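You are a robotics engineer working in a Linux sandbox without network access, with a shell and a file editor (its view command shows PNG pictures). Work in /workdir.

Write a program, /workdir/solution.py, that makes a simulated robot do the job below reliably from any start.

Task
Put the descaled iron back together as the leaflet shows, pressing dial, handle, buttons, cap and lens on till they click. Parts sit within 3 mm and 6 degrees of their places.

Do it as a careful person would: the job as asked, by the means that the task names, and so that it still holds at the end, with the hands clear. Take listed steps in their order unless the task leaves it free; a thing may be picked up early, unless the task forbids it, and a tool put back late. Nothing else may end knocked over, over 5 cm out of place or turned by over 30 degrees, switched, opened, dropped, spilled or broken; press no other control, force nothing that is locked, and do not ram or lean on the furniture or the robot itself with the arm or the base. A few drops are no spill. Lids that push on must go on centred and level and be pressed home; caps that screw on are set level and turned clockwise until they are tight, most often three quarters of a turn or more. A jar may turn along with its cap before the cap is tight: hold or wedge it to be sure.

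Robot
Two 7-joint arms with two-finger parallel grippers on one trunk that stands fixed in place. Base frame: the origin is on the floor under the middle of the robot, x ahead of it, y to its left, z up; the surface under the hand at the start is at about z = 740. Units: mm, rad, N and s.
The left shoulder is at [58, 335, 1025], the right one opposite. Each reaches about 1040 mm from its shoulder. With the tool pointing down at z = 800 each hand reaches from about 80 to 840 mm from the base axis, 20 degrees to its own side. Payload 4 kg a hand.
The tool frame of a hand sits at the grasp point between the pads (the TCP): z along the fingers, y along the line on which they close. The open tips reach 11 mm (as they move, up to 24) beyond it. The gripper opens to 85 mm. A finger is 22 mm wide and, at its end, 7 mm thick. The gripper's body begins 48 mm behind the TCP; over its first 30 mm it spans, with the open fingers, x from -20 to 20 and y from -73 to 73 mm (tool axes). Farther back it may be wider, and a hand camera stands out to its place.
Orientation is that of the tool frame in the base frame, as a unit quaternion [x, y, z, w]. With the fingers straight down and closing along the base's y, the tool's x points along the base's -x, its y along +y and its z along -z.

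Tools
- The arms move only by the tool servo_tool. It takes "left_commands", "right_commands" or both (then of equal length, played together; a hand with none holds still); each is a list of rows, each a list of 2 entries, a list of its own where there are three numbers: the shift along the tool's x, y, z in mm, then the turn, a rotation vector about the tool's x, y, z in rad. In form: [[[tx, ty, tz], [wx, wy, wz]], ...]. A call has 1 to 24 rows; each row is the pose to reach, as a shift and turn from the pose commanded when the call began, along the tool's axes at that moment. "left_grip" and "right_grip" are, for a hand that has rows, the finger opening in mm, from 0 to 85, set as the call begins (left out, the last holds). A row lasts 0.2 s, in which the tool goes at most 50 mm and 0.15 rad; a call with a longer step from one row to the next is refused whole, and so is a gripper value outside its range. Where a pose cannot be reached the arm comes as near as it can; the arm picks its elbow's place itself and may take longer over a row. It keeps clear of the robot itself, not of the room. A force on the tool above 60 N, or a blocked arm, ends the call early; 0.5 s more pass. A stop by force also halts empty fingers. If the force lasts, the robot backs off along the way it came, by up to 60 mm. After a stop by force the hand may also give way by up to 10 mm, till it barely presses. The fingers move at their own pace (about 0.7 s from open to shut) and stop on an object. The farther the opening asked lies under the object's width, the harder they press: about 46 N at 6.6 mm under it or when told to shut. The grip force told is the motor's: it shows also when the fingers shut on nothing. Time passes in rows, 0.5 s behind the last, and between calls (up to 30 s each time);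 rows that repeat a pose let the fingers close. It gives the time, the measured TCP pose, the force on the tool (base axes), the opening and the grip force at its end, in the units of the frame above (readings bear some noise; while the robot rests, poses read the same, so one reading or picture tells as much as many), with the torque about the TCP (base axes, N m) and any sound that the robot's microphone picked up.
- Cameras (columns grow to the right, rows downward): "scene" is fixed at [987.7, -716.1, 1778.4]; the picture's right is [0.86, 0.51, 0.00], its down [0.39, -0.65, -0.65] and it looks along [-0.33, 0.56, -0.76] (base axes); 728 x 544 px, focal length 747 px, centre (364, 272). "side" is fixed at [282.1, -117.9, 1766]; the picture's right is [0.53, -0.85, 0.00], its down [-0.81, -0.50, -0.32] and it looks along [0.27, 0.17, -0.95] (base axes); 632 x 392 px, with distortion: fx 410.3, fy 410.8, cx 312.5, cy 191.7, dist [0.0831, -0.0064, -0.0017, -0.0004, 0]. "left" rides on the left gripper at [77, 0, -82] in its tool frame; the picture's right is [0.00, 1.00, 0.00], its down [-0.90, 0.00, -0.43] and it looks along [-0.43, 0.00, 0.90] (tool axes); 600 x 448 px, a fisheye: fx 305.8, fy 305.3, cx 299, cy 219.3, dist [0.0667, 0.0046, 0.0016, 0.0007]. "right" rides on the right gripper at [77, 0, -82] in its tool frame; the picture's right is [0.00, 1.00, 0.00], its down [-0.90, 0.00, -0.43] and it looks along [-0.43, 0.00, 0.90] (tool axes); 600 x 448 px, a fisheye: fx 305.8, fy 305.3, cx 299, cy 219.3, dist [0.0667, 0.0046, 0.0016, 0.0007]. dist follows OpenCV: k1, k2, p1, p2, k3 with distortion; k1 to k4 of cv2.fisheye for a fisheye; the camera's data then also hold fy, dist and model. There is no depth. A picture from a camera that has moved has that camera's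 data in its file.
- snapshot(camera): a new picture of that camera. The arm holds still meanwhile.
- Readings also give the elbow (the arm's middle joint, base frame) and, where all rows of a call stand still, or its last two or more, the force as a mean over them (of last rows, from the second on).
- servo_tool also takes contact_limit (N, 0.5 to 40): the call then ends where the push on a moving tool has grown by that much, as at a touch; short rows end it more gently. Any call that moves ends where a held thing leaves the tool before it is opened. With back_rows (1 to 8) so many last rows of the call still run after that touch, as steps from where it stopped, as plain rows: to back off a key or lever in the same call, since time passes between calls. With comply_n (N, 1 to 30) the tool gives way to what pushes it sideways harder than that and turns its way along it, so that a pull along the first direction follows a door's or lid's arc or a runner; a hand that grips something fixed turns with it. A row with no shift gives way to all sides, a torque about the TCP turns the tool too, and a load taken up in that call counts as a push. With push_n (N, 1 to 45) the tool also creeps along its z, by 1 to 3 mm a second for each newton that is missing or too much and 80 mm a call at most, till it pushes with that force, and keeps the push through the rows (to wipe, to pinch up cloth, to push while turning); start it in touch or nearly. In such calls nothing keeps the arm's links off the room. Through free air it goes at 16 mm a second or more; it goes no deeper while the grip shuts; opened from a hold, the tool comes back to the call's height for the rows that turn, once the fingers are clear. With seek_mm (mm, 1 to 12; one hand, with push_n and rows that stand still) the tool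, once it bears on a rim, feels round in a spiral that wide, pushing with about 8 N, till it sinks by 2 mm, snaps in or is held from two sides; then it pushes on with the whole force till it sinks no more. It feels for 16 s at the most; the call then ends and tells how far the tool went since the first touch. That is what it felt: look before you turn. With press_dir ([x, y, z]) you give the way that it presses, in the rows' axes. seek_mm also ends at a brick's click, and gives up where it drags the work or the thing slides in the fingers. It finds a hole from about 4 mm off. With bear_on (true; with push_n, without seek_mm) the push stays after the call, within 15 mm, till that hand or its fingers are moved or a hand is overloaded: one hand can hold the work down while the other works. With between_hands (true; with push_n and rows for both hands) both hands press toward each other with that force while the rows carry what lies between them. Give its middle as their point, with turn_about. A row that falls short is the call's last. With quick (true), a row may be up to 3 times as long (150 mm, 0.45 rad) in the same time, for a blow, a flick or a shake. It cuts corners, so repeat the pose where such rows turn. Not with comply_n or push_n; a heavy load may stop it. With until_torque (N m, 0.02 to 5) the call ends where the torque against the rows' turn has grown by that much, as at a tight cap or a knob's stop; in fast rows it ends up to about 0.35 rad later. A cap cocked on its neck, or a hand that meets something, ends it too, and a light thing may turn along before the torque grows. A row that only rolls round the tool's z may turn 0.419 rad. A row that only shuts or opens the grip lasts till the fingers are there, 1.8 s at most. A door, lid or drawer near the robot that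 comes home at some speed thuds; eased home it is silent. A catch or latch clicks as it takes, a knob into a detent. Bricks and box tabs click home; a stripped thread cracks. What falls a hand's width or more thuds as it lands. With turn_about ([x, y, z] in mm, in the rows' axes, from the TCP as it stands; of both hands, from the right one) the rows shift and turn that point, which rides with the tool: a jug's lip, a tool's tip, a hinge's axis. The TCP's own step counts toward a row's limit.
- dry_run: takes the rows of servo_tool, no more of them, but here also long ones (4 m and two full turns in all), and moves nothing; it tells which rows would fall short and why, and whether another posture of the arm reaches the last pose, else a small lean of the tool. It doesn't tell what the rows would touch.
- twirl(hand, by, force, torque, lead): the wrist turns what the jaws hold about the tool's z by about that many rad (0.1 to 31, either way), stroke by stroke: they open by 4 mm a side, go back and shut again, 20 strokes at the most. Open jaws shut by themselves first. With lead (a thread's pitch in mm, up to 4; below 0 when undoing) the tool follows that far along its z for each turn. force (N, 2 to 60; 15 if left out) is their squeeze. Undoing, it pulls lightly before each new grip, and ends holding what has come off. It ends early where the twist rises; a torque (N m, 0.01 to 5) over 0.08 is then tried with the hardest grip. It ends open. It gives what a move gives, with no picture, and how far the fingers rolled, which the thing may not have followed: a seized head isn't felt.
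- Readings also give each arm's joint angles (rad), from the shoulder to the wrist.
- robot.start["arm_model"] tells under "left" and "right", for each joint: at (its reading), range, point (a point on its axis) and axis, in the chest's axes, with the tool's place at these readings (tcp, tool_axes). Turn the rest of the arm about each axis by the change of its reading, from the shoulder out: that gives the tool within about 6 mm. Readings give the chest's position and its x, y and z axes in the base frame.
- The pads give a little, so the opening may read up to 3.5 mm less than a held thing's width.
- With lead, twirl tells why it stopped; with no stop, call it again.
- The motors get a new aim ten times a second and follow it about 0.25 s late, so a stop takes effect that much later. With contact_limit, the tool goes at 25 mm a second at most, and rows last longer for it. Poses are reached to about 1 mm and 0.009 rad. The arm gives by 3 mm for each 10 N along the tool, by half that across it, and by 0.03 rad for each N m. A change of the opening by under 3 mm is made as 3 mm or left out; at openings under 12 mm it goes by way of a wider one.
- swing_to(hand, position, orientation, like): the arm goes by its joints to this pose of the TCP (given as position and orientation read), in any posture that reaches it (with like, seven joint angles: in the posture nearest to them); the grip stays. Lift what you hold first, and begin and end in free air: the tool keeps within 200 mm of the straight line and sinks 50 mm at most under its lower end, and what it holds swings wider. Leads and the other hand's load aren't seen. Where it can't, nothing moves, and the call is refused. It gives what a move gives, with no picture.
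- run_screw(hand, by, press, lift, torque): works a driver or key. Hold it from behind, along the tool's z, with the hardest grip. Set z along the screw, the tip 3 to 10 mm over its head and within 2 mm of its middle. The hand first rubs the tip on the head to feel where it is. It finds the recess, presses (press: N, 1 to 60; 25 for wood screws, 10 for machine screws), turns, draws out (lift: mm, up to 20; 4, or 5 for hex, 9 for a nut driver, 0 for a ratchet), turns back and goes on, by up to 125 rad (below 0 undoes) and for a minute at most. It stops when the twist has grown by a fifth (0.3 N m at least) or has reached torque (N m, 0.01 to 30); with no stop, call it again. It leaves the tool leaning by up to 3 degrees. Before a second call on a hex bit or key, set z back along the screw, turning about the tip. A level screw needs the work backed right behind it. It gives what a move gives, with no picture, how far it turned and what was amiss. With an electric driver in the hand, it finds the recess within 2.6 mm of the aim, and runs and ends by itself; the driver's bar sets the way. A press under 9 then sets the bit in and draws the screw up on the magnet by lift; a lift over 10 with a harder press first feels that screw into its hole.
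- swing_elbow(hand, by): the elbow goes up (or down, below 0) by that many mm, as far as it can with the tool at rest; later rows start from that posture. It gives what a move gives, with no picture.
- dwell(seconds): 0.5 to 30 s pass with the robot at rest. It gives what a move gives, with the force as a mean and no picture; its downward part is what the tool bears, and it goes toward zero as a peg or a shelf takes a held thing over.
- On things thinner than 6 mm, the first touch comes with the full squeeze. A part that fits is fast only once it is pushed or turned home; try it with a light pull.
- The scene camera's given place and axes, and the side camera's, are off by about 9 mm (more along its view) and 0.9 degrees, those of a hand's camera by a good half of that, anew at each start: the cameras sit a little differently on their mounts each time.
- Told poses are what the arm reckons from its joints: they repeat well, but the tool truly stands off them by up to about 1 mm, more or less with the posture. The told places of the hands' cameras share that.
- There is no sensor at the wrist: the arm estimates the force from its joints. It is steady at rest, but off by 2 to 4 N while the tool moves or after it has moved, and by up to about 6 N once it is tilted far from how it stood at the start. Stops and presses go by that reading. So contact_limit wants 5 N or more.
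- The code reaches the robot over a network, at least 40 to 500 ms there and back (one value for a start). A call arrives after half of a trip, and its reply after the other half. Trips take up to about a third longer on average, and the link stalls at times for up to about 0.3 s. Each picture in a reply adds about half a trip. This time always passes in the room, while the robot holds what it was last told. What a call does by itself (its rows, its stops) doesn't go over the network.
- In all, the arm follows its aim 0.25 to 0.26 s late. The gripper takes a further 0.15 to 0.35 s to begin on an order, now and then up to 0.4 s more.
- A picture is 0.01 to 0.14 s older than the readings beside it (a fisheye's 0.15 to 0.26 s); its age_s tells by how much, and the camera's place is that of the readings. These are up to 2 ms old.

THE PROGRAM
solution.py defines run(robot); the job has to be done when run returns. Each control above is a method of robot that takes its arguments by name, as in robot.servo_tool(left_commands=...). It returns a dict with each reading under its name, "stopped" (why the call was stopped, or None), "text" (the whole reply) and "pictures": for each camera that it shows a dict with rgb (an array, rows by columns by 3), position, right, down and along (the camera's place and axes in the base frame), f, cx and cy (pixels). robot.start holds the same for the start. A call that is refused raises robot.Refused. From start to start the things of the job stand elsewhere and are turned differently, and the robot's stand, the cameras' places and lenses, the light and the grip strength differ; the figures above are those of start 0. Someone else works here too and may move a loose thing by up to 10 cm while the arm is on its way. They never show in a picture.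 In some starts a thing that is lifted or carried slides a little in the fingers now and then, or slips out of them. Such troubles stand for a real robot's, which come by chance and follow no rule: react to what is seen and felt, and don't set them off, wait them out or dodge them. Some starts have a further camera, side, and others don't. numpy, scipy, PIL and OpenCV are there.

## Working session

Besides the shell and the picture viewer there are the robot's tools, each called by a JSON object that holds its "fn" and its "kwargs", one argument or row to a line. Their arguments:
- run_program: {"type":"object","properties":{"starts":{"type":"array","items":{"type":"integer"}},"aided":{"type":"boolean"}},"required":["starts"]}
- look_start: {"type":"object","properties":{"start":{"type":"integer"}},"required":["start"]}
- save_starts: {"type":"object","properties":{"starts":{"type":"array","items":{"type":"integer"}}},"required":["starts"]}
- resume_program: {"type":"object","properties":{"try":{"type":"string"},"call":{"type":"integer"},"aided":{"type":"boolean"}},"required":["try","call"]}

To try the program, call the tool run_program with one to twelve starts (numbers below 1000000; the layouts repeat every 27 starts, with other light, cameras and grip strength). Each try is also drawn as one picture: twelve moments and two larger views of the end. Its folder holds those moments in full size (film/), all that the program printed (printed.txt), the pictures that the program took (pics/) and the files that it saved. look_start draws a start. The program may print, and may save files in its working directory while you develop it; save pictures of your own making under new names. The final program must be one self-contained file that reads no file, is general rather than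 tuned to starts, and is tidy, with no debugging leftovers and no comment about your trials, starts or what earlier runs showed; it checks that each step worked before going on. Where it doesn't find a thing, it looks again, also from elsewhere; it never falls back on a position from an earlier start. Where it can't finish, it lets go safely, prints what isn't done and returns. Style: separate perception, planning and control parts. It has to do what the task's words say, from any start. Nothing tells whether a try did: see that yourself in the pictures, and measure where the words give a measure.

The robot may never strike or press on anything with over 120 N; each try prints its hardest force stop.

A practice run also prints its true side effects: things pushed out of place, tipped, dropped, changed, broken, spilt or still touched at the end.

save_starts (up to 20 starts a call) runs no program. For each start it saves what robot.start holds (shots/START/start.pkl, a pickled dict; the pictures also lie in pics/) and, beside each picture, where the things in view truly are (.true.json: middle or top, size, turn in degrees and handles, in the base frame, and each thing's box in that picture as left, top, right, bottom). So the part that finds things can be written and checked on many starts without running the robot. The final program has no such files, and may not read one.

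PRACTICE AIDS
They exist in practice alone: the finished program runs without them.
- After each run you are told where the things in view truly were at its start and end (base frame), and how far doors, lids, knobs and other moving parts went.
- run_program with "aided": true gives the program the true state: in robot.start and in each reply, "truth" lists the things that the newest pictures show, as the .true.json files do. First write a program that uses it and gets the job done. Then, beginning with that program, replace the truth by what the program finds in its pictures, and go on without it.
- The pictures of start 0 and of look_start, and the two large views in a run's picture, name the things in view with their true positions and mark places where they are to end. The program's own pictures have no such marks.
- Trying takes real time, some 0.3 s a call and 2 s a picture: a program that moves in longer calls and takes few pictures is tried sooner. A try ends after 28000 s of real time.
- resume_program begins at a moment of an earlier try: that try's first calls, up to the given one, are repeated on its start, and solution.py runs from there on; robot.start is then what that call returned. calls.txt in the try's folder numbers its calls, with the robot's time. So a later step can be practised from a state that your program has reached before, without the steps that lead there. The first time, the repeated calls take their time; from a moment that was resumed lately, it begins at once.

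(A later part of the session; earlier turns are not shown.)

```bash
cd /workdir; cat src/34_bench* src/40_reach* src/45_grasps*
```

```text
# ======================================================================================
# Perception: what stands where
# ======================================================================================

LANDMARKS = (DIAL, SKIRT, SOLEPLATE, HANDLE)
THE_REST = (LEAFLET, TANK, HEEL, RACK, SEAL, BUTTON, BUTTON, THERMOSTAT, LENS, CAP)

UNDER_THE_HAND = (3, 3, 0.8, 0.002, 0.002, 0.04)
IN_SEAT = (0.4, 0.4, 0.3, 0.002, 0.002, 0.008)
IN_HAND = (2, 0.6, 2, 0.004, 0.04, 0.008)
BEYOND_DOUBT = 0.6
MOVED, HALF_WAY_IN = 8.0, 17.0


class Bench:
    """The things on the table, kept up to date from the pictures."""

    def __init__(self, eyes):
        self.eyes, self.table = eyes, np.array([WORK_AREA.mean(0)])
        self.things = [Body(kind, None) for kind in LANDMARKS + THE_REST]
        self.things += [Body(kind, frame(place), self.first(RACK)) for kind, place in RACKED]

    def first(self, kind):
        return next(thing for thing in self.things if thing.kind.name == kind.name)

    def group(self, body):
        """The body and all that it carries."""
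        return [body] + [thing for thing in self.things if body in thing.chain()[1:]]

    def placed(self, but=()):
        """The things whose place on the table is known."""
        return [thing for thing in self.things if thing not in but and thing.chain()[-1].pose is not None]

    def shown(self, view, but=()):
        """The things that the view may show: those on the table and that in its own hand."""
        return self.placed(but) + [thing for thing in self.things if thing.chain()[-1] is view.eye.parent and thing not in but]

    def seek(self, body, views, known, area=WORK_AREA):
        """Finds a loose thing anew. The rack is told by the rod that stands in it."""
        group, former = self.group(body), body.pose
        if body.kind is RACK and self.first(ROD) in group:
            rod = Body(ROD, None if former is None else shifted(former, z=6))
            if not find([rod], views, known, area, TABLE + 6):
                return False
            all_round = [level(*rod.pose[:2, 3], TABLE, yaw) for yaw in np.arange(0, 2 * np.pi, 0.07)]
            return any(find(group, views, known, around(rod.pose, 6), TABLE, guesses) for guesses in ((), all_round))
        found = find(group, views, known, area + [[0, 0], [100 * (body.kind is LEAFLET), 0]])
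        if body.kind is LEAFLET and (guesses := [body.pose] * bool(found) + [former] * (former is not None)):
            find_ends(body, guesses, views, known)
            return True
        if found and body.kind is HEEL and former is not None and body.pose[:2, 0] @ former[:2, 0] < 0:
            body.pose = body.pose @ HALF_TURN
        return found

    def seek_fallen(self, part, views, known, area=WORK_AREA):
        """Finds a part that may have fallen: on the table in any of its rests, or back in the seat that it left."""
        options = [Body(kind, part.pose if kind is part.kind else None) for kind in RESTS[part.kind.name]]
        options = [body for body in options if self.seek(body, views, known, area)]
        if part.left_seat and part.left_seat[1] in known:
            seat, carrier = part.left_seat
            options += [Body(RESTS[part.kind.name][0], shifted(seat, z=z), carrier) for z in (0, HALF_WAY_IN)]
        weighed = [(evidence(copy(body), views, known), body) for body in options]
        weight, best = max(weighed, key=lambda option: option[0], default=(-1, None))
        if weight > 0 or best and best.parent is None:
            part.kind = best.kind
            part.put(best.pose, best.parent)
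            return True
        return False

    def take_stock(self, views):
        """Calibrates the cameras and finds every loose thing. Those that it doesn't find are left without a pose."""
        for eye in self.eyes:
            eye.table_tint = measure_table_tint([view for view in views if view.eye is eye])
        loose = {thing: thing.pose for thing in self.things if thing.parent is None}
        for thing in loose:
            thing.pose = None
        for batch, radii in (([thing for thing in loose if thing.kind in LANDMARKS], (14, 14, 8, 4, 2.5)),
                             ([thing for thing in loose if thing.kind not in LANDMARKS], (4, 2.5))):
            for thing in sorted(batch, key=lambda thing: thing.handled):
                known, thing.pose = self.placed(), loose[thing]
                if thing.handled or not self.seek(thing, views, known):
                    if thing.kind.name not in RESTS or not self.seek_fallen(thing, views, known):
                        thing.pose = None
            self.adjust(views, {}, radii)
        self.adjust(views, {view: ARM_PLAY for view in views}, (2.5, 1.5, 1.5))
        footprints = [apply(thing.world(), thing.kind.shape.solids[0].corners)[:, :2] for thing in self.placed()]
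        self.table = cv2.convexHull(np.vstack(footprints + [self.table]).astype(np.float32)).reshape(-1, 2)

    def adjust(self, views, more_play, radii):
        """Fits the things on the table and, while the large ones lie apart, the cameras' mounts with them."""
        things = [thing for thing in self.placed() if thing.kind is not LEAFLET]
        play = {thing: FIXED if thing.parent else play_of(thing, ON_TABLE) for thing in things}
        play |= {eye: MOUNT_PLAY for eye in self.eyes if self.first(SKIRT).parent is None}
        if things:
            fit(views, play | more_play, self.placed(), radii)

    def free_stands(self, kind, part, near):
        """Poses in which the table has room for the part as that kind: where it stood before, then the nearest first."""
        grid, stands = level_grid(WORK_AREA, TABLE), []
        free = np.zeros(grid.shape[:2], np.uint8)
        paint(free, self.table, WORK_AREA[0], 1)
        for thing in self.placed([part]):
            for solid in thing.kind.shape.solids:
                paint(free, apply(thing.world(), solid.corners), WORK_AREA[0], 0)
        for yaw in np.arange(0, 2 * np.pi / kind.turns, QUARTER / 2):
            room = cv2.erode(free, np.uint8(stencil(kind, yaw) != 0), borderValue=0)
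            stands += [level(*spot, yaw) for spot in grid[::15, ::15][room[::15, ::15] > 0]]
        stands.sort(key=lambda stand: np.linalg.norm(stand[:2, 3] - near))
        if part.stand is not None and clearance(apply(part.stand, kind.shape.points), self.placed([part])) > 3:
            stands.insert(0, part.stand)
        return stands

    def refit(self, group, views):
        """Fits a thing, and what it carries, to close views; tells how well the last that shows it bears it out."""
        root = group[0]
        root.pose = level(*root.pose[:2, 3], TABLE, yaw_of(root.pose))
        play = {root: play_of(root, UNDER_THE_HAND) * (1, 1, len(views) > 1, 1, 1, 1)}
        for part in group[1:]:
            part.pose, play[part] = part.seat, play_of(part, IN_SEAT)
        fit(views, play, self.shown(views[-1]), (7, 3, 2, 1.5))
        in_sight = sum(len(outline.points) for outline in outlines(views[-1:], group, self.shown(views[-1])))
        return edge_support(views[-1:] if in_sight > 40 else views, group, self.shown(views[-1]))

    def track(self, body, views):
        """Follows a thing in close views. Tells whether it stands where it was thought to, None if it is lost."""
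        group, before = self.group(body.chain()[-1]), body.world()
        support, poses = self.refit(group, views), [part.pose for part in group]
        if support < BEYOND_DOUBT:
            found = self.seek(group[0], views[-1:], self.shown(views[-1], group), around(poses[0], 130))
            if found and self.refit(group, views[-1:]) > support + 0.15:
                return False
            for part, pose in zip(group, poses):
                part.pose = pose
        return np.linalg.norm((body.world() - before)[:2, 3]) < MOVED if support > LEAST_SUPPORT else None

    def take_in_hand(self, part, eye, in_tool):
        """Hangs the part on the tool, by a frame at its foot whose z runs along the camera's line of sight."""
        sight = in_tool[:3, 3] - eye.pose[:3, 3]
        hold = frame(in_tool[:3, 3], rot_y(np.arctan2(sight[0], sight[2])))
        part.stand, part.left_seat = (part.stand, (part.seat, part.parent)) if part.parent else (part.pose, None)
        part.handled = True
        part.put(inverse(hold) @ in_tool, Body(None, hold, eye.parent))

    def track_held(self, part, view):
        """Follows the part between the pads, where it may slide. A picture doesn't tell a round part's distance."""
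        hold, before, results = part.parent, part.parent.pose, []
        is_round, is_short = part.kind.turns == ANY_WAY, part.kind.shape.height < 35
        play = np.array(IN_HAND) * (1, 1, not is_round, 1, not (is_round and is_short), 1)
        starts = list(product((0, 4, -4), (0,) if is_round else (0, 4, -4), (0, 0.07, -0.07) if play[4] else (0,)))
        for across, along, pitch, radii in [(0, 0, 0, ())] + [(*start, (10, 4)) for start in starts]:
            hold.pose = before @ twist((across, 0, along, 0, pitch, 0))
            fit([view], {hold: play, part: FIXED}, self.placed(), (*radii, 2.5, 1.5, 1.5))
            stayed = np.linalg.norm(hold.pose[:3, 3] - before[:3, 3]) < 1.2
            results.append((edge_support([view], [part], self.placed()) + 0.12 * stayed + 0.02 * (not radii), hold.pose))
        hold.pose = max(results, key=lambda result: result[0])[1]


# ======================================================================================
# Planning: the arms' reach and paths
# ======================================================================================

SIDE = {"left": 1.0, "right": -1.0}
SHOULDER = {hand: np.array([58.0, 335.0 * SIDE[hand], 1025.0]) for hand in HANDS}
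UPPER_ARM, FOREARM, WRIST_TO_TCP = 420.8, 314.3, 309.5
MAX_STRETCH = 724.0
TURNING_RADIUS = 520.0
CLEAR_OF_ALL = TABLE + 145


def wrist_offset(hand, tool):
    return tool[:3, 3] - WRIST_TO_TCP * tool[:3, 2] - SHOULDER[hand]


def joint_angles(hand, tool):
    """The joint angles with the elbow up, or None beyond the arm's reach. The right arm mirrors the left."""
    mirror = np.diag([1.0, SIDE[hand], 1.0])
    wrist, axes = mirror @ wrist_offset(hand, tool), mirror @ tool[:3, :3] @ mirror
    stretch = np.linalg.norm(wrist)
    if not 260 < stretch <= MAX_STRETCH + 0.5:
        return None
    along = wrist / stretch
    raised = np.arccos((UPPER_ARM ** 2 + stretch ** 2 - FOREARM ** 2) / (2 * UPPER_ARM * stretch))
    upper = along * np.cos(raised) + unit(UP - along * along[2]) * np.sin(raised)
    angles, link = [], np.eye(3)
    for direction in (upper, (wrist - UPPER_ARM * upper) / FOREARM, axes[:, 2]):
        x, y, z = link.T @ direction
        angles += [np.arctan2(y, x), np.arccos(np.clip(z, -1, 1))]
        link = link @ rot_z(angles[-2]) @ rot_y(angles[-1])
    x, y, _ = link.T @ axes[:, 0]
    return np.array([-angles[0], *angles[1:], np.arctan2(-y, -x)])


def within_reach(hand, tool):
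    """The pose, drawn level toward the shoulder as far as needed."""
    offset = wrist_offset(hand, tool)
    excess = np.hypot(*offset[:2]) - np.sqrt(MAX_STRETCH ** 2 - offset[2] ** 2)
    return shifted(tool, *(-max(excess, 0) * unit(offset[:2])))


def at_height(pose, z):
    return shifted(pose, z=z - pose[2, 3])


def between(start, end, count=None):
    """Poses along the straight line, close enough to be rows of a servo call."""
    step = untwist(inverse(start) @ end)
    count = count or int(max(np.linalg.norm(step[:3]) / 45, np.linalg.norm(step[3:]) / 0.14)) + 1
    return [start @ twist(step * (k + 1) / count) for k in range(count)]


def heading(hand, tool, last_joint):
    """The tool's yaw, counted in such a way that it never jumps while the last joint keeps within its range."""
    offset = wrist_offset(hand, tool)
    about = np.arctan2(offset[1], offset[0]) + SIDE[hand] * (np.pi - last_joint)
    return about + wrap(np.arctan2(-tool[0, 1], tool[1, 1]) - about)


def flight(hand, start, last_joint, goal, cruise):
    """Waypoints up from the start, round the shoulder at the cruising height, and down onto the goal."""
    turn = heading(hand, goal, joint_angles(hand, goal)[6]) - heading(hand, start, last_joint)
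    ends = [at_height(pose, max(pose[2, 3], cruise)) for pose in (start, goal)]
    offsets = [pose[:2, 3] - SHOULDER[hand][:2] for pose in ends]
    polar = np.array([[np.hypot(*offset), np.arctan2(offset[1], offset[0]), pose[2, 3]] for offset, pose in zip(offsets, ends)])
    if abs(turn) > 0.3 or abs(polar[1, 1] - polar[0, 1]) > 0.3:
        polar[:, 0] = np.minimum(polar[:, 0], TURNING_RADIUS)
    tilt = untwist(frame(rotation=(rot_z(turn) @ start[:3, :3]).T @ goal[:3, :3]))
    count = int(max(np.hypot(turn, np.linalg.norm(tilt)) / 0.13, np.linalg.norm((polar[1] - polar[0]) * (1, 560, 1)) / 42)) + 1
    arc = []
    for share in np.linspace(0, 1, count + 1):
        radius, bearing, z = polar[0] + share * (polar[1] - polar[0])
        place = SHOULDER[hand] * (1, 1, 0) + (radius * np.cos(bearing), radius * np.sin(bearing), z)
        arc.append(frame(place, rot_z(share * turn) @ start[:3, :3]) @ twist(share * tilt))
    return [within_reach(hand, pose) for pose in between(start, ends[0]) + arc + [ends[1]] + between(ends[1], goal)]


def route(hand, start, last_joint, goal, load, obstacles):
    """The lowest flight on which the hand and its load (points in the tool frame) pass over the obstacles."""
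    points = np.vstack([gripper_at(0).corners, gripper_at(85).corners, CAMERA_AND_WRIST.points, load])
    hang = -min((points @ pose[2, :3]).min() for pose in (start, goal))
    options = []
    for extra in (0, 50, 100, 150):
        waypoints = flight(hand, start, last_joint, goal, CLEAR_OF_ALL + hang + extra)
        swept = np.vstack([apply(pose, points) for pose in waypoints if pose[2, 3] > CLEAR_OF_ALL + hang - 1])
        options.append((min(clearance(swept, obstacles), 20), waypoints))
    return max(options, key=lambda option: option[0])[1]


# ======================================================================================
# Planning: where and how to hold and to press
# ======================================================================================

OPEN_BY, LET_GO_BY = 14, 5
LIFT = 45
AWKWARD = 60

# Where a part is to go: its pose, the height over it from which it has to go straight down, and how early the
# fingers may let go.
Goal = namedtuple("Goal", "pose lift early", defaults=[LIFT, 0])

# One part's way to a goal: the tool's pose in the part's frame, and which of its equivalent turns is meant where.
Transfer = namedtuple("Transfer", "cost hand width grasp source_turn goal_turn early")


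def posture_cost(hand, tool):
    angles = joint_angles(hand, tool)
    if angles is None or abs(angles[6]) > 2.8 or angles[5] > 1.95 or angles[3] > 2.45 or SIDE[hand] * tool[1, 3] < -260:
        return np.inf
    if tool[2, 2] > -0.7 and (abs(angles[4]) > 1.8 or abs(angles[6]) > 2.4):
        return np.inf
    stretch = np.linalg.norm(wrist_offset(hand, tool))
    return (max(stretch - 660, 0) / 20) ** 2 + 30 * max(abs(angles[6]) - 2.2, 0) ** 2 + 0.05 * angles[6] ** 2


def crowding_cost(tool, width, obstacles):
    """Grows as the hand comes near things, and is infinite where it would touch one."""
    gripper, cost = gripper_at(round(width)), 0.0
    points = apply(tool, np.vstack([gripper.points[::2], CAMERA_AND_WRIST.points]))
    for body in obstacles:
        shape, pose, doubt = body.kind.shape, body.world(), 10 * (body.kind is LEAFLET)
        local = apply(inverse(pose), points)
        local = local[((local > shape.corners.min(0) - 8 - doubt) & (local < shape.corners.max(0) + 8 + doubt)).all(1)]
        if len(local):
            gap = min(shape.distance(local).min(), gripper.distance(apply(inverse(tool) @ pose, shape.points[::3])).min()) - doubt
            if gap < 0.5:
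                return np.inf
            cost += max(8 / gap - 1, 0) + max(6 - gap, 0)
    return cost


def cheapest_turn(hand, goal, turns, grasp, width, obstacles, like=None):
    """Of a goal's equivalent turns, the one best suited to the grasp: (cost, turn, how early to let go)."""
    options = []
    for turn in (level(0, 0, 0, 2 * np.pi * k / turns) for k in range(turns)):
        tool = goal.pose @ turn @ grasp
        swing = 0 if like is None else np.linalg.norm(untwist(inverse(like) @ tool)[3:])
        options.append((posture_cost(hand, shifted(tool, z=goal.lift)) + swing, turn, tool))
    best = (np.inf, None, 0)
    for cost, turn, tool in sorted(options, key=lambda option: option[0]):
        for height in range(0, goal.early + 1, 2):
            if cost + height < best[0] and posture_cost(hand, tool) < np.inf:
                total = cost + height + crowding_cost(shifted(tool, z=height), width, obstacles)
                best = (total, turn, height) if total < best[0] else best
    return best


def grasps(kind):
    """Every way to hold the part, as (cost, width, tool pose in the part's frame), cheapest first."""
    ways = []
    for grip in kind.grips:
        for tilt, slide, (rank, tips) in product(grip.tilts, grip.slides, enumerate(grip.tips)):
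            height = tips + 7 * np.cos(tilt) + 11 * abs(np.sin(tilt)) - slide * np.sin(tilt)
            pads = frame((grip.x, 0, height), pointing_down(grip.yaw, tilt))
            cost = (np.degrees(tilt - grip.tilts[0]) + 3) ** 2 / 100 + abs(slide) / 2 + 3 * rank
            ways.append((cost, grip.width, pads @ frame((-slide, 0, 7 - tip_reach(grip.width)))))
    return sorted(ways, key=lambda way: way[0])


def righting(kind):
    """What a part in the hand counts as, and the pose of its frame on the table in that kind's frame."""
    return (kind.righted, kind.righted.rest @ inverse(kind.rest)) if kind.righted else (kind, np.eye(4))


def plan_transfer(kind, source, goal, obstacles):
    """The best way for one hand to take a part from the source to the goal, righting it if it has fallen; or None."""
    best, (held, change) = Transfer(np.inf, *[None] * 6), righting(kind)
    for (cost, width, grasp), hand in product(grasps(kind), HANDS):
        if cost >= best.cost:
            break
        taking = cheapest_turn(hand, Goal(source), kind.turns, grasp, min(width + OPEN_BY, 85), obstacles)
        if cost + taking[0] < best.cost:
            placing = cheapest_turn(hand, goal, held.turns, change @ grasp, width + LET_GO_BY, obstacles)
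            if cost + taking[0] + placing[0] < best.cost:
                best = Transfer(cost + taking[0] + placing[0], hand, width, grasp, taking[1], *placing[1:])
    return best if best.hand else None


def plan_relay(kind, source, goal, stands, obstacles):
    """A first transfer, and the stand on the table at which it ends, from where the goal is in easy reach."""
    for stop in stands[:160]:
        second = plan_transfer(kind, stop, goal, obstacles)
        first = second and second.cost < AWKWARD and plan_transfer(kind, source, Goal(stop), obstacles)
        if first and first.cost < AWKWARD:
            return first, stop
    return None, None


def plan_righting(kind, source, goals, obstacles):
    """A transfer that turns a fallen part a quarter nearer to upright, and the goal at which it ends."""
    obstacles, best = obstacles + [Body(TABLE_TOP, frame((0, 0, TABLE)))], (None, None)
    for goal in goals[:200]:
        plan = plan_transfer(kind, source, goal, obstacles)
        if plan and (best[0] is None or plan.cost < best[0].cost):
            best = (plan, goal)
        if plan and plan.cost < AWKWARD:
            break
    return best


def plan_looks(pose, obstacles):
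    """Hands, and their poses, that show a spot on the table closely from up to four sides."""
    looks = []
    for yaw in yaw_of(pose) + 0.4 + QUARTER * np.arange(4):
        options = []
        for hand, distance, tilt in product(HANDS, (65, 100, 150), (0.35, 0, -0.35)):
            tool = frame(pose[:3, 3], pointing_down(yaw, tilt)) @ frame((0, 0, -distance))
            if (cost := posture_cost(hand, shifted(tool, z=LIFT))) < AWKWARD:
                cost += crowding_cost(tool, 85, obstacles) + distance / 4 - 20 * tilt + 15 * (SIDE[hand] * pose[1, 3] < 0)
                options += [(cost, hand, tool)] * int(cost < np.inf)
        looks += [min(options, key=lambda option: option[0])[1:]] if options else []
    return sorted(looks, key=lambda look: (look[0], joint_angles(*look)[6]))


def can_reach(kind, goal, obstacles):
    """Whether a hand can put the part at the goal, and one can press it there."""
    placing = (cheapest_turn(hand, goal, kind.turns, grasp, width + LET_GO_BY, obstacles)[0]
               for (_, width, grasp), hand in product(grasps(kind), HANDS))
    return any(cost < np.inf for cost in placing) and plan_push(kind, goal.pose, kind.pushes[0], obstacles) is not None


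def nearer_stands(pose):
    """Other places and turns for the iron, toward the robot, the closest first."""
    moves = product(range(0, -101, -20), range(-80, 81, 40), np.radians([0, -20, 20, -40, 40, -70, 70]))
    moves = sorted(moves, key=lambda move: np.hypot(*move[:2]) + 100 * abs(move[2]))
    return [shifted(pose @ level(0, 0, 0, turn), x, y) for x, y, turn in moves[1:]]


def plan_slide(part, stand, obstacles):
    """The way to hold a part of the iron so as to slide the iron to that stand, or None."""
    iron = part.chain()[-1]
    way = between(iron.pose, stand, 6)
    swept = np.vstack([apply(pose, iron.kind.shape.points[::4]) for pose in way])
    if clearance(swept, [body for body in obstacles if iron not in body.chain()]) < 8:
        return None
    for (cost, width, grasp), hand in product(grasps(part.kind), HANDS):
        taking, turn, _ = cheapest_turn(hand, Goal(part.world()), part.kind.turns, grasp, width + OPEN_BY, obstacles)
        if taking < AWKWARD:
            hold = shifted(inverse(iron.pose) @ part.world() @ turn @ grasp, z=LIFT)
            if all(posture_cost(hand, pose @ hold) < AWKWARD for pose in way):
                return Transfer(cost + taking, hand, width, grasp, turn, turn, 0)
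    return None


def plan_push(kind, pose, push, obstacles, preferred=HANDS[0], present=None):
    """The hand, and its pose in the part's frame, with which the finger tips just touch the spot; or None.

    On a broad top the tips lean a little, so that their low edge bears on the very spot."""
    spot, best, broad = frame((push.x, 0, 0)), (np.inf, None), push.radius > 5
    goal = Goal(pose @ spot, 25 + kind.early)
    obstacles = obstacles + [Body(kind, shifted(pose, z=-3))]
    for aside, hand, tilt in product((0, 4, -4) if broad else (0,), (preferred, *HANDS), TILTS):
        cost = (abs(np.degrees(tilt)) - 7 * broad) ** 2 / 40 + 4 * (hand != preferred) + abs(aside)
        if cost < best[0]:
            edge = 11 * np.sign(tilt) * broad
            top = push.top + (0 if edge else push.radius * abs(np.tan(tilt)))
            grasp = frame((0, 0, top), pointing_down(0, tilt)) @ frame((-edge, aside, -tip_reach(push.width)))
            extra, turn, _ = cheapest_turn(hand, goal, TWO_WAYS if push.width else ANY_WAY, grasp, push.width, obstacles, present)
            if cost + extra < best[0]:
                best = (cost + extra, (hand, spot @ turn @ grasp))
    return best[1]


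def pecks(kind, count):
    """Small shifts and turns, spiralling outward, with which a part feels for its guide."""
    for k in range(count):
        radius, angle = 0.33 * np.sqrt(k), 2.4 * k
        turn = 0 if kind.turns == ANY_WAY else np.sin(1.7 * k) * min(0.004 + 0.0005 * k, 0.012)
        yield level(radius * np.cos(angle), radius * np.sin(angle), 0, turn)
```

```bash
cd /workdir; cat src/50_control*
```

```text
# ======================================================================================
# Control
# ======================================================================================

ROWS_PER_CALL = 20
TOUCH = 7.0

# How the arm yields to a push from below: upward in mm per N, then outward and tipping for each mm of that.
GIVE, DRIFT, TIPPING = 0.75, 0.23, 0.001
DEEPEST = 48.0


class Setback(Exception):
    """A step did not go as planned and may be tried again."""


class Blocked(Setback):
    """The arm lagged so far behind its aim that it gave up."""


class Arm:
    """Moves one hand and keeps its latest readings. Rows count from the commanded pose, tracked here as the aim."""

    def __init__(self, robot, hand):
        self.robot, self.hand, self.reply = robot, hand, robot.start
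        self.eye = Eye()
        self.bias = np.zeros(3)
        self.first_view = self.view_of(robot.start["pictures"][hand])
        self.aim = self.pose
        self.load, self.plan, self.parked, self.clicks = None, None, False, 0

    def call(self, control, **arguments):
        try:
            self.reply = {**self.reply, **getattr(self.robot, control)(**arguments)}
        except self.robot.Refused as refusal:
            raise Setback(f"a move of the {self.hand} arm was refused: {refusal}") from None
        sounds = [line for line in self.reply["text"].splitlines() if line.startswith("heard")]
        self.clicks += any("snap" in line or "click" in line for line in sounds)
        return self.reply

    def reading(self, name):
        return np.array(self.reply[f"{self.hand}_{name}"], float)

    @property
    def pose(self):
        return frame(self.reading("position") + self.bias, Rotation.from_quat(self.reading("orientation")).as_matrix())

    @property
    def width(self):
        return float(self.reading("width"))

    @property
    def grasp(self):
        """The tool's pose in the frame of the part that it holds."""
        return inverse(self.load.parent.pose @ self.load.pose)

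    def view_of(self, picture):
        view = View(self.eye, picture, self.width)
        self.bias += (view.pose[:3, 3] - self.pose[:3, 3]) * (0.5 if self.bias.any() else 1)
        return view

    def settle(self):
        """Lets the free arm come to rest, and squares the aim with where it stands."""
        self.call("dwell", seconds=0.5)
        miss = untwist(inverse(self.aim) @ self.pose)
        self.aim = self.aim @ twist(miss * (0.6 if np.linalg.norm(miss * (1, 1, 1, 100, 100, 100)) < 1.3 else 1))

    def look(self):
        self.settle()
        return self.view_of(self.call("snapshot", camera=self.hand)["pictures"][self.hand])

    def servo(self, poses, grip=None, bearing=False, **options):
        """One servo call through these poses. Tells whether the hand arrived, or bears on something as it should."""
        steps = [untwist(inverse(self.aim) @ pose).tolist() for pose in poses]
        options[f"{self.hand}_commands"] = [[step[:3], step[3:]] for step in steps]
        if grip is not None:
            options[f"{self.hand}_grip"] = float(np.clip(grip, 0, 85))
        stopped = self.call("servo_tool", **options)["stopped"]
        miss = untwist(inverse(poses[-1]) @ self.pose)
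        close = bearing or np.linalg.norm(miss[:3]) < 6 and np.linalg.norm(miss[3:]) < 0.04
        arrived = close and not stopped and "commanded pose" not in self.reply["text"]
        self.aim, self.parked = poses[-1] if arrived else self.pose, False
        if stopped and "as much as was asked" not in stopped and (self.load or "held thing" not in stopped):
            raise (Blocked if "blocked" in stopped else Setback)(f"the {self.hand} arm {stopped}")
        return arrived

    def rows_through(self, waypoints):
        rows = [self.aim]
        for waypoint in waypoints:
            rows += between(rows[-1], waypoint)
        return rows[1:]

    def follow(self, waypoints, grip=None):
        rows = self.rows_through(waypoints)
        rows = [row for row, before in zip(rows, [self.aim] + rows) if not np.allclose(row, before, atol=1e-6)] or rows[-1:]
        return all(self.servo(rows[first:first + ROWS_PER_CALL], grip) for first in range(0, len(rows), ROWS_PER_CALL))

    def raise_elbow(self):
        if abs(self.reading("joint angles")[2]) > 0.35:
            self.call("swing_elbow", hand=self.hand, by=300)
            self.aim = self.pose

    def fly(self, goal, obstacles, grip=None):
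        """Goes to the goal with the fingers and their load above all that lies on the table."""
        goal = within_reach(self.hand, goal)
        load = apply(inverse(self.grasp), self.load.kind.shape.corners) if self.load else np.zeros((0, 3))
        for _ in range(3):
            if self.follow(route(self.hand, self.aim, self.reading("joint angles")[6], goal, load, obstacles), grip):
                return
            self.raise_elbow()
        raise Setback(f"the {self.hand} arm falls short of its goal")

    def park(self, obstacles):
        if not self.parked:
            side = SIDE[self.hand]
            self.fly(frame((450, 520 * side, TABLE + 250), pointing_down(np.pi * side)), obstacles)
            self.raise_elbow()
            self.parked = True

    def plumb(self, top, height):
        """Waypoints straight up or down from a pose, as far as the arm's reach allows."""
        return [within_reach(self.hand, shifted(top, z=z)) for z in np.linspace(0, height, int(abs(height) / 25) + 2)]

    def rise(self, height):
        self.follow(self.plumb(self.aim, height)[1:])

    def descend_to(self, goal):
        """Goes level to above the goal, and then straight down."""
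        self.follow(self.plumb(goal, max(self.aim[2, 3] - goal[2, 3], 0))[::-1])

    def set_grip(self, width):
        self.servo([self.aim], grip=width)

    def relax(self):
        """Takes the load off what the hand bears on."""
        if self.pose[2, 3] - self.aim[2, 3] > 1.5:
            self.servo(between(self.aim, at_height(self.aim, self.pose[2, 3]), 3), bearing=True)

    def feel_down(self, goal, depth, force=TOUCH, hop=0.0):
        """Goes, after a hop, over the goal and down to that depth under it, but only till it meets the force.

        Gives the height over the goal at which it came to rest."""
        top, bottom = at_height(goal, self.aim[2, 3] + hop), shifted(goal, z=-depth)
        rows = self.rows_through([shifted(self.aim, z=hop)] * bool(hop) + [top, top])
        rows += between(top, bottom, min(int(abs(top[2, 3] - bottom[2, 3]) / 4) + 1, 24 - len(rows)))
        if self.servo(rows, bearing=True, contact_limit=force):
            self.relax()
        else:
            self.aim = at_height(goal, self.pose[2, 3])
        return self.pose[2, 3] - goal[2, 3]

    def bear_down(self, goal, forces, enough, slant=(0, 0, 0)):
        """Presses with each force in turn, allowing for how the arm yields, till enough(height over the goal)."""
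        anchor, unloaded = self.aim, self.reading("contact_force")[2]
        outward = unit((anchor[:3, 3] - SHOULDER[self.hand]) * (1, 1, 0))
        with suppress(Blocked):
            for force in forces:
                height, push = self.pose[2, 3], max(self.reading("contact_force")[2] - unloaded, 0)
                lag = height - self.aim[2, 3]
                depth = np.clip(lag + (force - push) * (lag + 10 * GIVE) / (push + 10), 0, DEEPEST)
                place = at_height(anchor, height)[:3, 3] + depth * (slant - UP - DRIFT * outward)
                aim = frame(place, Rotation.from_rotvec(TIPPING * depth * np.cross(UP, outward)).as_matrix() @ anchor[:3, :3])
                self.servo(self.rows_through([aim] * 4), bearing=True)
                if enough(self.pose[2, 3] - goal[2, 3]):
                    break
        self.servo(between(self.aim, at_height(anchor, self.pose[2, 3]), 3), bearing=True)
        return self.pose[2, 3] - goal[2, 3]
```

```bash
cd /workdir; cat src/60_job*
```

```text
# ======================================================================================
# The job
# ======================================================================================

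# Poses of the left hand from which it surveys the table: x, y, height, yaw and tilt in degrees. The right mirrors them.
SURVEYS = [[(600, 410, 250, 90, -15), (620, 110, 250, 90, -15), (640, 150, 220, 180, -20), (570, 170, 170, 270, 15),
            (600, 420, 250, 270, -15)],
           [(690, 380, 210, 135, -15), (500, 460, 200, 180, 0), (470, 200, 190, 225, 0), (660, 40, 210, 130, -20)]]

SETBACKS_PER_STEP = 6
PECKS_PER_LOOK = (16, 30, 45)
HELD_FORCES = (12, 16, 17, 20, 21, 21, 21)
SEATING_FORCES = (11, 19, 27, 34, 42)
CLICKING_FORCES = (11, 19, 27, 34, 48, 50)
ON_RIM, SEATED, HOME = 1.5, 2.7, 2.5
IN_EASY_REACH = (500, 0)
RIGHTINGS, DROP = 5, 8


class Step:
    """A step of the leaflet, and how far it has come."""

    def __init__(self, kind, carrier, seat):
        self.kind, self.carrier, self.seat = kind, carrier, seat
        self.part, self.inserted, self.done = None, False, False
        self.clicks_before, self.setbacks = 0, 0


class Job:
    def __init__(self, robot):
        self.arms = {hand: Arm(robot, hand) for hand in HANDS}
        self.bench = Bench([arm.eye for arm in self.arms.values()])
        self.steps = [Step(kind, self.bench.first(carrier), frame(seat)) for kind, carrier, seat in STEPS]
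        self.last_hand, self.first_stand = HANDS[0], None

    @property
    def tall_things(self):
        return [thing for thing in self.bench.placed() if thing.kind is LEAFLET]

    @property
    def clicks(self):
        return sum(arm.clicks for arm in self.arms.values())

    @property
    def mounted(self):
        return [step.part for step in self.steps if step.done]

    def use(self, hand):
        for other in HANDS:
            if other != hand:
                self.arms[other].park(self.tall_things)
        self.last_hand = hand
        return self.arms[hand]

    def survey(self, views=()):
        """Looks over the table with both hands, and again from elsewhere if something is missing."""
        views = list(views)
        for poses in SURVEYS:
            for hand in sorted(HANDS, key=lambda hand: hand != self.last_hand):
                arm, side = self.use(hand), SIDE[hand]
                for x, y, height, yaw, tilt in poses:
                    pose = frame((x, side * y, TABLE + height), pointing_down(side * np.radians(yaw), np.radians(tilt)))
                    arm.fly(pose, self.tall_things, grip=85)
                    views.append(arm.look())
            self.bench.take_stock(views)
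            if len(self.bench.placed()) == len(self.bench.things):
                return

    def confirm(self, body, views):
        if not self.bench.track(body, views):
            raise Setback(f"the {body.kind.name} is not where it was")

    def take_hold(self, part, plan):
        arm, grasp = self.use(plan.hand), plan.source_turn @ plan.grasp
        arm.fly(shifted(part.world() @ grasp, z=120), self.tall_things, grip=plan.width + OPEN_BY)
        views = [arm.look()]
        self.confirm(part, views)
        arm.descend_to(shifted(part.world() @ grasp, z=min(part.kind.shape.height + 10, 40)))
        views.append(arm.look())
        self.confirm(part, views)
        if arm.feel_down(part.world() @ grasp, 0) > 2.5:
            raise Setback(f"the fingers meet something on their way to the {part.kind.name}")
        arm.set_grip(0)
        if abs(arm.width - plan.width + 1) > 4:
            arm.set_grip(plan.width + OPEN_BY)
            raise Setback(f"the fingers do not get hold of the {part.kind.name}")
        return arm

    def pick(self, part, plan):
        arm, bench = self.take_hold(part, plan), self.bench
        in_tool = inverse(arm.pose) @ part.world() @ plan.source_turn
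        in_tool[1, 3] = inverse(plan.grasp)[1, 3]
        part.kind, change = righting(part.kind)
        bench.take_in_hand(part, arm.eye, in_tool @ inverse(change))
        arm.load, arm.plan = part, plan._replace(grasp=change @ plan.grasp)
        arm.rise(LIFT)
        bench.track_held(part, arm.look())
        return arm

    def let_go(self, arm, pose, carrier=None):
        part, arm.load = arm.load, None
        part.put(pose, carrier)
        arm.set_grip(arm.width + LET_GO_BY + 3 * (part.kind is SEAL))
        arm.rise(35)

    def set_down(self, arm, pose, early=0):
        """Stands the held part on the table."""
        arm.fly(shifted(pose @ arm.grasp, z=25), self.tall_things)
        self.bench.track_held(arm.load, arm.look())
        if arm.feel_down(pose @ arm.grasp, -early or 8) > early + 6:
            raise Setback(f"something lies under the {arm.load.kind.name}")
        self.let_go(arm, pose)

    def set_aside(self, arm):
        """Puts the held part where it can be taken afresh."""
        part, rack = arm.load, self.bench.first(RACK)
        if part.kind is ROD and rack.pose is not None:
            with suppress(Setback):
                return self.insert(arm, rack, frame(RACKED[-1][1]), RACK_RIMS, 0)
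        for stand in self.bench.free_stands(part.kind, part, arm.pose[:2, 3]):
            cost, turn, _ = cheapest_turn(arm.hand, Goal(stand), part.kind.turns, arm.grasp, arm.width + OPEN_BY, self.bench.placed())
            if cost < AWKWARD:
                with suppress(Setback):
                    return self.set_down(arm, stand @ turn)
                if arm.width < 3 or arm.load is None:
                    break
        raise Setback(f"the {part.kind.name} cannot be set down")

    def gauge(self, arm, place, rim):
        """Touches the rim off centre, which tells how far along the camera's line of sight the held part sits.

        Tells whether it met the rim, rather than slipping into its guide."""
        goal, hold = place @ arm.grasp, arm.load.parent
        error = arm.feel_down(shifted(goal, *(3.5 * goal[:3, 1])), 7 - rim) - rim
        if abs(error) < 5.5:
            hold.pose = hold.pose @ frame((0, 0, -error / (goal @ hold.pose)[2, 2]))
        return error > -5.5

    def feel_in(self, arm, place, rims, early, count):
        """Takes the held part down its guides to the place. Tells whether it got in."""
        kind = arm.load.kind
        hop = 3 if kind.turns == ANY_WAY and self.gauge(arm, place, rims[0]) else 0

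        def seated(gap):
            return gap < early + min(SEATED, rims[0] / 3)

        def in_guide(gap):
            return gap < max(rims) and all(abs(gap - rim) > ON_RIM for rim in rims)

        for nudge in pecks(kind, count):
            goal = place @ nudge @ arm.grasp
            gap, hop = arm.feel_down(goal, -early or 7, hop=hop), 3
            if in_guide(gap) and not seated(gap):
                gap = arm.bear_down(goal, HELD_FORCES, lambda gap: seated(gap) or not in_guide(gap))
            if in_guide(gap) or seated(gap):
                return True
        return False

    def headroom(self, carrier, seat, rims):
        """How high over its seat a part is clear of the carrier and all that is on it."""
        top = max(part.world()[2, 3] + part.kind.shape.height for part in self.bench.group(carrier.chain()[-1]))
        return max(max(rims) + 20, top - (carrier.world() @ seat)[2, 3] + 3)

    def insert(self, arm, carrier, seat, rims, early):
        """Takes the held part to its seat on the carrier and lets it go there."""
        part, bench, lift = arm.load, self.bench, self.headroom(carrier, seat, rims)

        def place(turn):
            pose = carrier.world() @ seat @ turn
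            return level(*pose[:3, 3], yaw_of(pose))

        for count in PECKS_PER_LOOK:
            cost, turn, raised = cheapest_turn(arm.hand, Goal(place(np.eye(4)), lift, early), part.kind.turns, arm.plan.grasp,
                                               arm.plan.width + LET_GO_BY, bench.placed())
            if turn is None:
                raise Setback(f"the {arm.hand} hand cannot reach the seat of the {part.kind.name}")
            above = shifted(place(turn) @ arm.grasp, z=lift + 20)
            arm.fly(shifted(above, *(-45 * unit(above[:2, 0]))), self.tall_things)
            views = [arm.look()]
            bench.track_held(part, views[0])
            steady = bench.track(carrier, views)
            if steady:
                arm.descend_to(shifted(place(turn) @ arm.grasp, z=max(rims) + 10))
                views.append(arm.look())
                bench.track_held(part, views[1])
                steady = bench.track(carrier, views)
            if steady is None:
                raise Setback(f"the {carrier.kind.name} is not where it was")
            if steady and self.feel_in(arm, place(turn), rims, raised, count):
                return self.let_go(arm, seat @ turn, carrier)
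        raise Setback(f"the {part.kind.name} does not find its guide")

    def slide_iron(self, stand):
        """Slides the iron over the table, holding it by its topmost firm part. Tells whether there was a way."""
        iron = self.bench.first(SOLEPLATE)
        part = [part for part in [iron] + self.mounted if part.kind in (SOLEPLATE, HEEL, HANDLE)][-1]
        plan = plan_slide(part, stand, self.bench.placed())
        if plan:
            arm = self.take_hold(part, plan)
            self.first_stand = iron.pose if self.first_stand is None else self.first_stand
            hold = inverse(iron.pose) @ arm.aim
            try:
                arm.follow([pose @ hold for pose in between(iron.pose, stand, ROWS_PER_CALL)])
            finally:
                arm.set_grip(plan.width + OPEN_BY)
            iron.pose = arm.pose @ inverse(hold)
            arm.rise(LIFT)
        return plan is not None

    def goal_of(self, step, spare=0):
        return Goal(step.carrier.world() @ step.seat, self.headroom(step.carrier, step.seat, step.kind.rims) + spare, step.kind.early)

    def bring_within_reach(self, step):
        """Makes sure that a hand can get at the seat."""
        iron, obstacles = self.bench.first(SOLEPLATE), self.bench.placed([step.part])

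        def easy_at(stand):
            present, iron.pose = iron.pose, stand
            easy, iron.pose = can_reach(step.kind, self.goal_of(step, 60), obstacles), present
            return easy

        if not can_reach(step.kind, self.goal_of(step, 15), obstacles):
            if not any(self.slide_iron(stand) for stand in filter(easy_at, nearer_stands(iron.pose))):
                raise Setback(f"no hand can reach the seat of the {step.kind.name}")

    def put_iron_back(self):
        if self.first_stand is not None:
            moved = untwist(inverse(self.first_stand) @ self.bench.first(SOLEPLATE).pose)
            if np.linalg.norm(moved[:3]) > 30 or abs(moved[5]) > 0.3:
                self.slide_iron(self.first_stand)

    def relay(self, step):
        """Stands the step's part on the table where a hand can easily take it on. Tells whether there was a way."""
        part, bench = step.part, self.bench
        plan, stand = plan_relay(part.kind, part.world(), self.goal_of(step), bench.free_stands(part.kind, part, IN_EASY_REACH), bench.placed([part]))
        if plan:
            step.inserted = False
            self.set_down(self.pick(part, plan), stand @ plan.goal_turn)
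        return plan is not None

    def inspect(self, part):
        """Looks at a loose part from all sides, to tell how it rests."""
        bench, pose, views = self.bench, part.world(), []
        for hand, tool in plan_looks(pose, bench.placed()):
            arm = self.use(hand)
            arm.fly(tool, self.tall_things, grip=85)
            views.append(arm.look())
        if views and not bench.seek_fallen(part, views, bench.placed([part]), around(pose, 70)):
            part.put(None)
            raise Setback(f"the {part.kind.name} is not where it was")

    def stand_up(self, part):
        """Turns a part that has fallen over, a quarter at a time, till it stands upright. The rod goes into the rack."""
        bench, rack = self.bench, self.bench.first(RACK)
        for _ in range(RIGHTINGS):
            if part.parent is None and len(RESTS[part.kind.name]) > 1:
                self.inspect(part)
            if not (kind := part.kind.righted):
                return
            racking = kind is ROD and rack.pose is not None
            if racking:
                goals = [Goal(rack.pose @ frame(RACKED[-1][1]), max(RACK_RIMS) + 20)]
            else:
                goals = [Goal(stand, early=DROP) for stand in bench.free_stands(kind, part, part.pose[:2, 3])]
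            plan, goal = plan_righting(part.kind, part.pose, goals, bench.placed([part]))
            if plan is None:
                raise Setback(f"no hand can right the {kind.name}")
            arm = self.pick(part, plan)
            self.set_aside(arm) if racking else self.set_down(arm, goal.pose @ plan.goal_turn, plan.early)
        raise Setback(f"the {part.kind.name} does not stay upright")

    def fetch(self, step):
        """Picks the part up with a hand that can take it to its seat, if need be after passing it on over the table."""
        part, goal, obstacles = step.part, self.goal_of(step), self.bench.placed([step.part])
        plan = plan_transfer(part.kind, part.world(), goal, obstacles)
        if (plan is None or plan.cost > AWKWARD) and part.kind is not ROD and self.relay(step):
            plan = plan_transfer(part.kind, part.world(), goal, obstacles)
        if plan is None:
            raise Setback(f"no hand can take the {part.kind.name} to its seat")
        return self.pick(part, plan)

    def press(self, step, push):
        """Presses the part home with the finger tips. Gives how high over its seat it then sits."""
        part, kind = step.part, step.kind
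        plan = plan_push(kind, part.world(), push, self.bench.placed([part]), self.last_hand, self.arms[self.last_hand].aim)
        if plan is None:
            raise Setback(f"no hand can press the {kind.name}")
        arm, grasp = self.use(plan[0]), plan[1]
        hover = shifted(part.world() @ grasp, z=kind.early + 22)
        if np.linalg.norm(untwist(inverse(arm.aim) @ hover) * (1, 1, 0, 300, 300, 300)) < 25:
            arm.rise(max(hover[2, 3] - arm.aim[2, 3], 0))
        else:
            arm.fly(shifted(hover, z=40), self.tall_things)
        arm.set_grip(push.width)
        arm.descend_to(hover)
        self.confirm(part, [arm.look()])
        goal, slant = part.world() @ grasp, push.slant * part.world()[:3, 0]
        gap = arm.feel_down(goal, 9)
        if -4 < gap < kind.rims[0] - 1:
            if kind.clicks:
                clicks, forces = self.clicks, SEATING_FORCES if self.has_clicked(step) else CLICKING_FORCES
                arm.bear_down(goal, forces, lambda gap: gap < -4 or self.clicks > clicks, slant)
            else:
                arm.bear_down(goal, SEATING_FORCES, lambda gap: gap < 1)
            gap = arm.feel_down(goal, 9, hop=3)
        arm.rise(30)
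        return gap

    def has_clicked(self, step):
        return self.clicks > step.clicks_before

    def put_in(self, step):
        """Lays a part of the step's kind in its seat, after taking off what lies in the way."""
        waiting = [part for part in self.bench.placed(self.mounted) if part.kind.name == step.kind.name]
        if not waiting or step.carrier not in self.bench.placed():
            raise Setback(f"the {step.carrier.kind.name if waiting else step.kind.name} is nowhere to be seen")
        step.part = step.part if step.part in waiting else waiting[0]
        for later in self.steps:
            if later is not step and not later.done and later.part and later.part.parent is later.carrier and not self.relay(later):
                raise Setback(f"the {later.kind.name} cannot be taken off")
        if step.part.handled or step.part.kind.righted:
            self.stand_up(step.part)
        self.bring_within_reach(step)
        arm = self.fetch(step)
        step.clicks_before = self.clicks
        self.insert(arm, step.carrier, step.seat, step.kind.rims, step.kind.early)
        step.inserted = True

    def press_home(self, step):
        """Presses the part till it clicks or, if it has no catch, till it sits as low as it should."""
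        kind, part = step.kind, step.part
        for push in kind.pushes:
            gap = self.press(step, push)
            if self.has_clicked(step) if kind.clicks else abs(gap) < HOME:
                step.done = True
                return
            if not -4 < gap < HOME + 1:
                step.inserted = False
                part.put(shifted(part.seat, z=gap), step.carrier) if gap > 0 else part.put(None)
                raise Setback(f"the {kind.name} does not sit in its seat")
        if kind is HANDLE:
            self.reverse_heel_rest()
        raise Setback(f"the {kind.name} does not go home")

    def reverse_heel_rest(self):
        """The heel rest looks the same from both ends, yet the handle's catch may take one only: it goes on anew."""
        step = next(step for step in self.steps if step.kind is HEEL)
        step.seat, step.inserted, step.done = step.seat @ HALF_TURN, False, False

    def free_hands(self):
        """Leaves both hands empty and above the things."""
        for arm in self.arms.values():
            arm.call("dwell", seconds=1.0)
            arm.relax()
            if arm.load and arm.width < 3:
                arm.load.put(None)
                arm.load = None
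            if arm.load:
                self.set_aside(arm)

    def assemble(self):
        """Works through the leaflet. After a setback it frees its hands, looks over the table and tries again."""
        views, surveyed = [arm.first_view for arm in self.arms.values()], False
        while (step := next((step for step in self.steps if not step.done), None)) and step.setbacks < SETBACKS_PER_STEP:
            try:
                if not surveyed:
                    self.free_hands()
                    self.survey(views)
                    views, surveyed = [], True
                if not step.inserted:
                    self.put_in(step)
                self.press_home(step)
            except Setback as setback:
                print(f"Setback: {setback}.")
                step.setbacks, surveyed = step.setbacks + 1, False

    def withdraw(self):
        with suppress(Setback):
            self.free_hands()
            self.put_iron_back()
        for arm in self.arms.values():
            with suppress(Setback):
                arm.park(self.tall_things)


def run(robot):
    job = Job(robot)
    job.assemble()
    job.withdraw()
    missing = [step.kind.name for step in job.steps if not step.done]
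    print(f"Not done: {', '.join(missing)}." if missing else "The iron is back together.")
```

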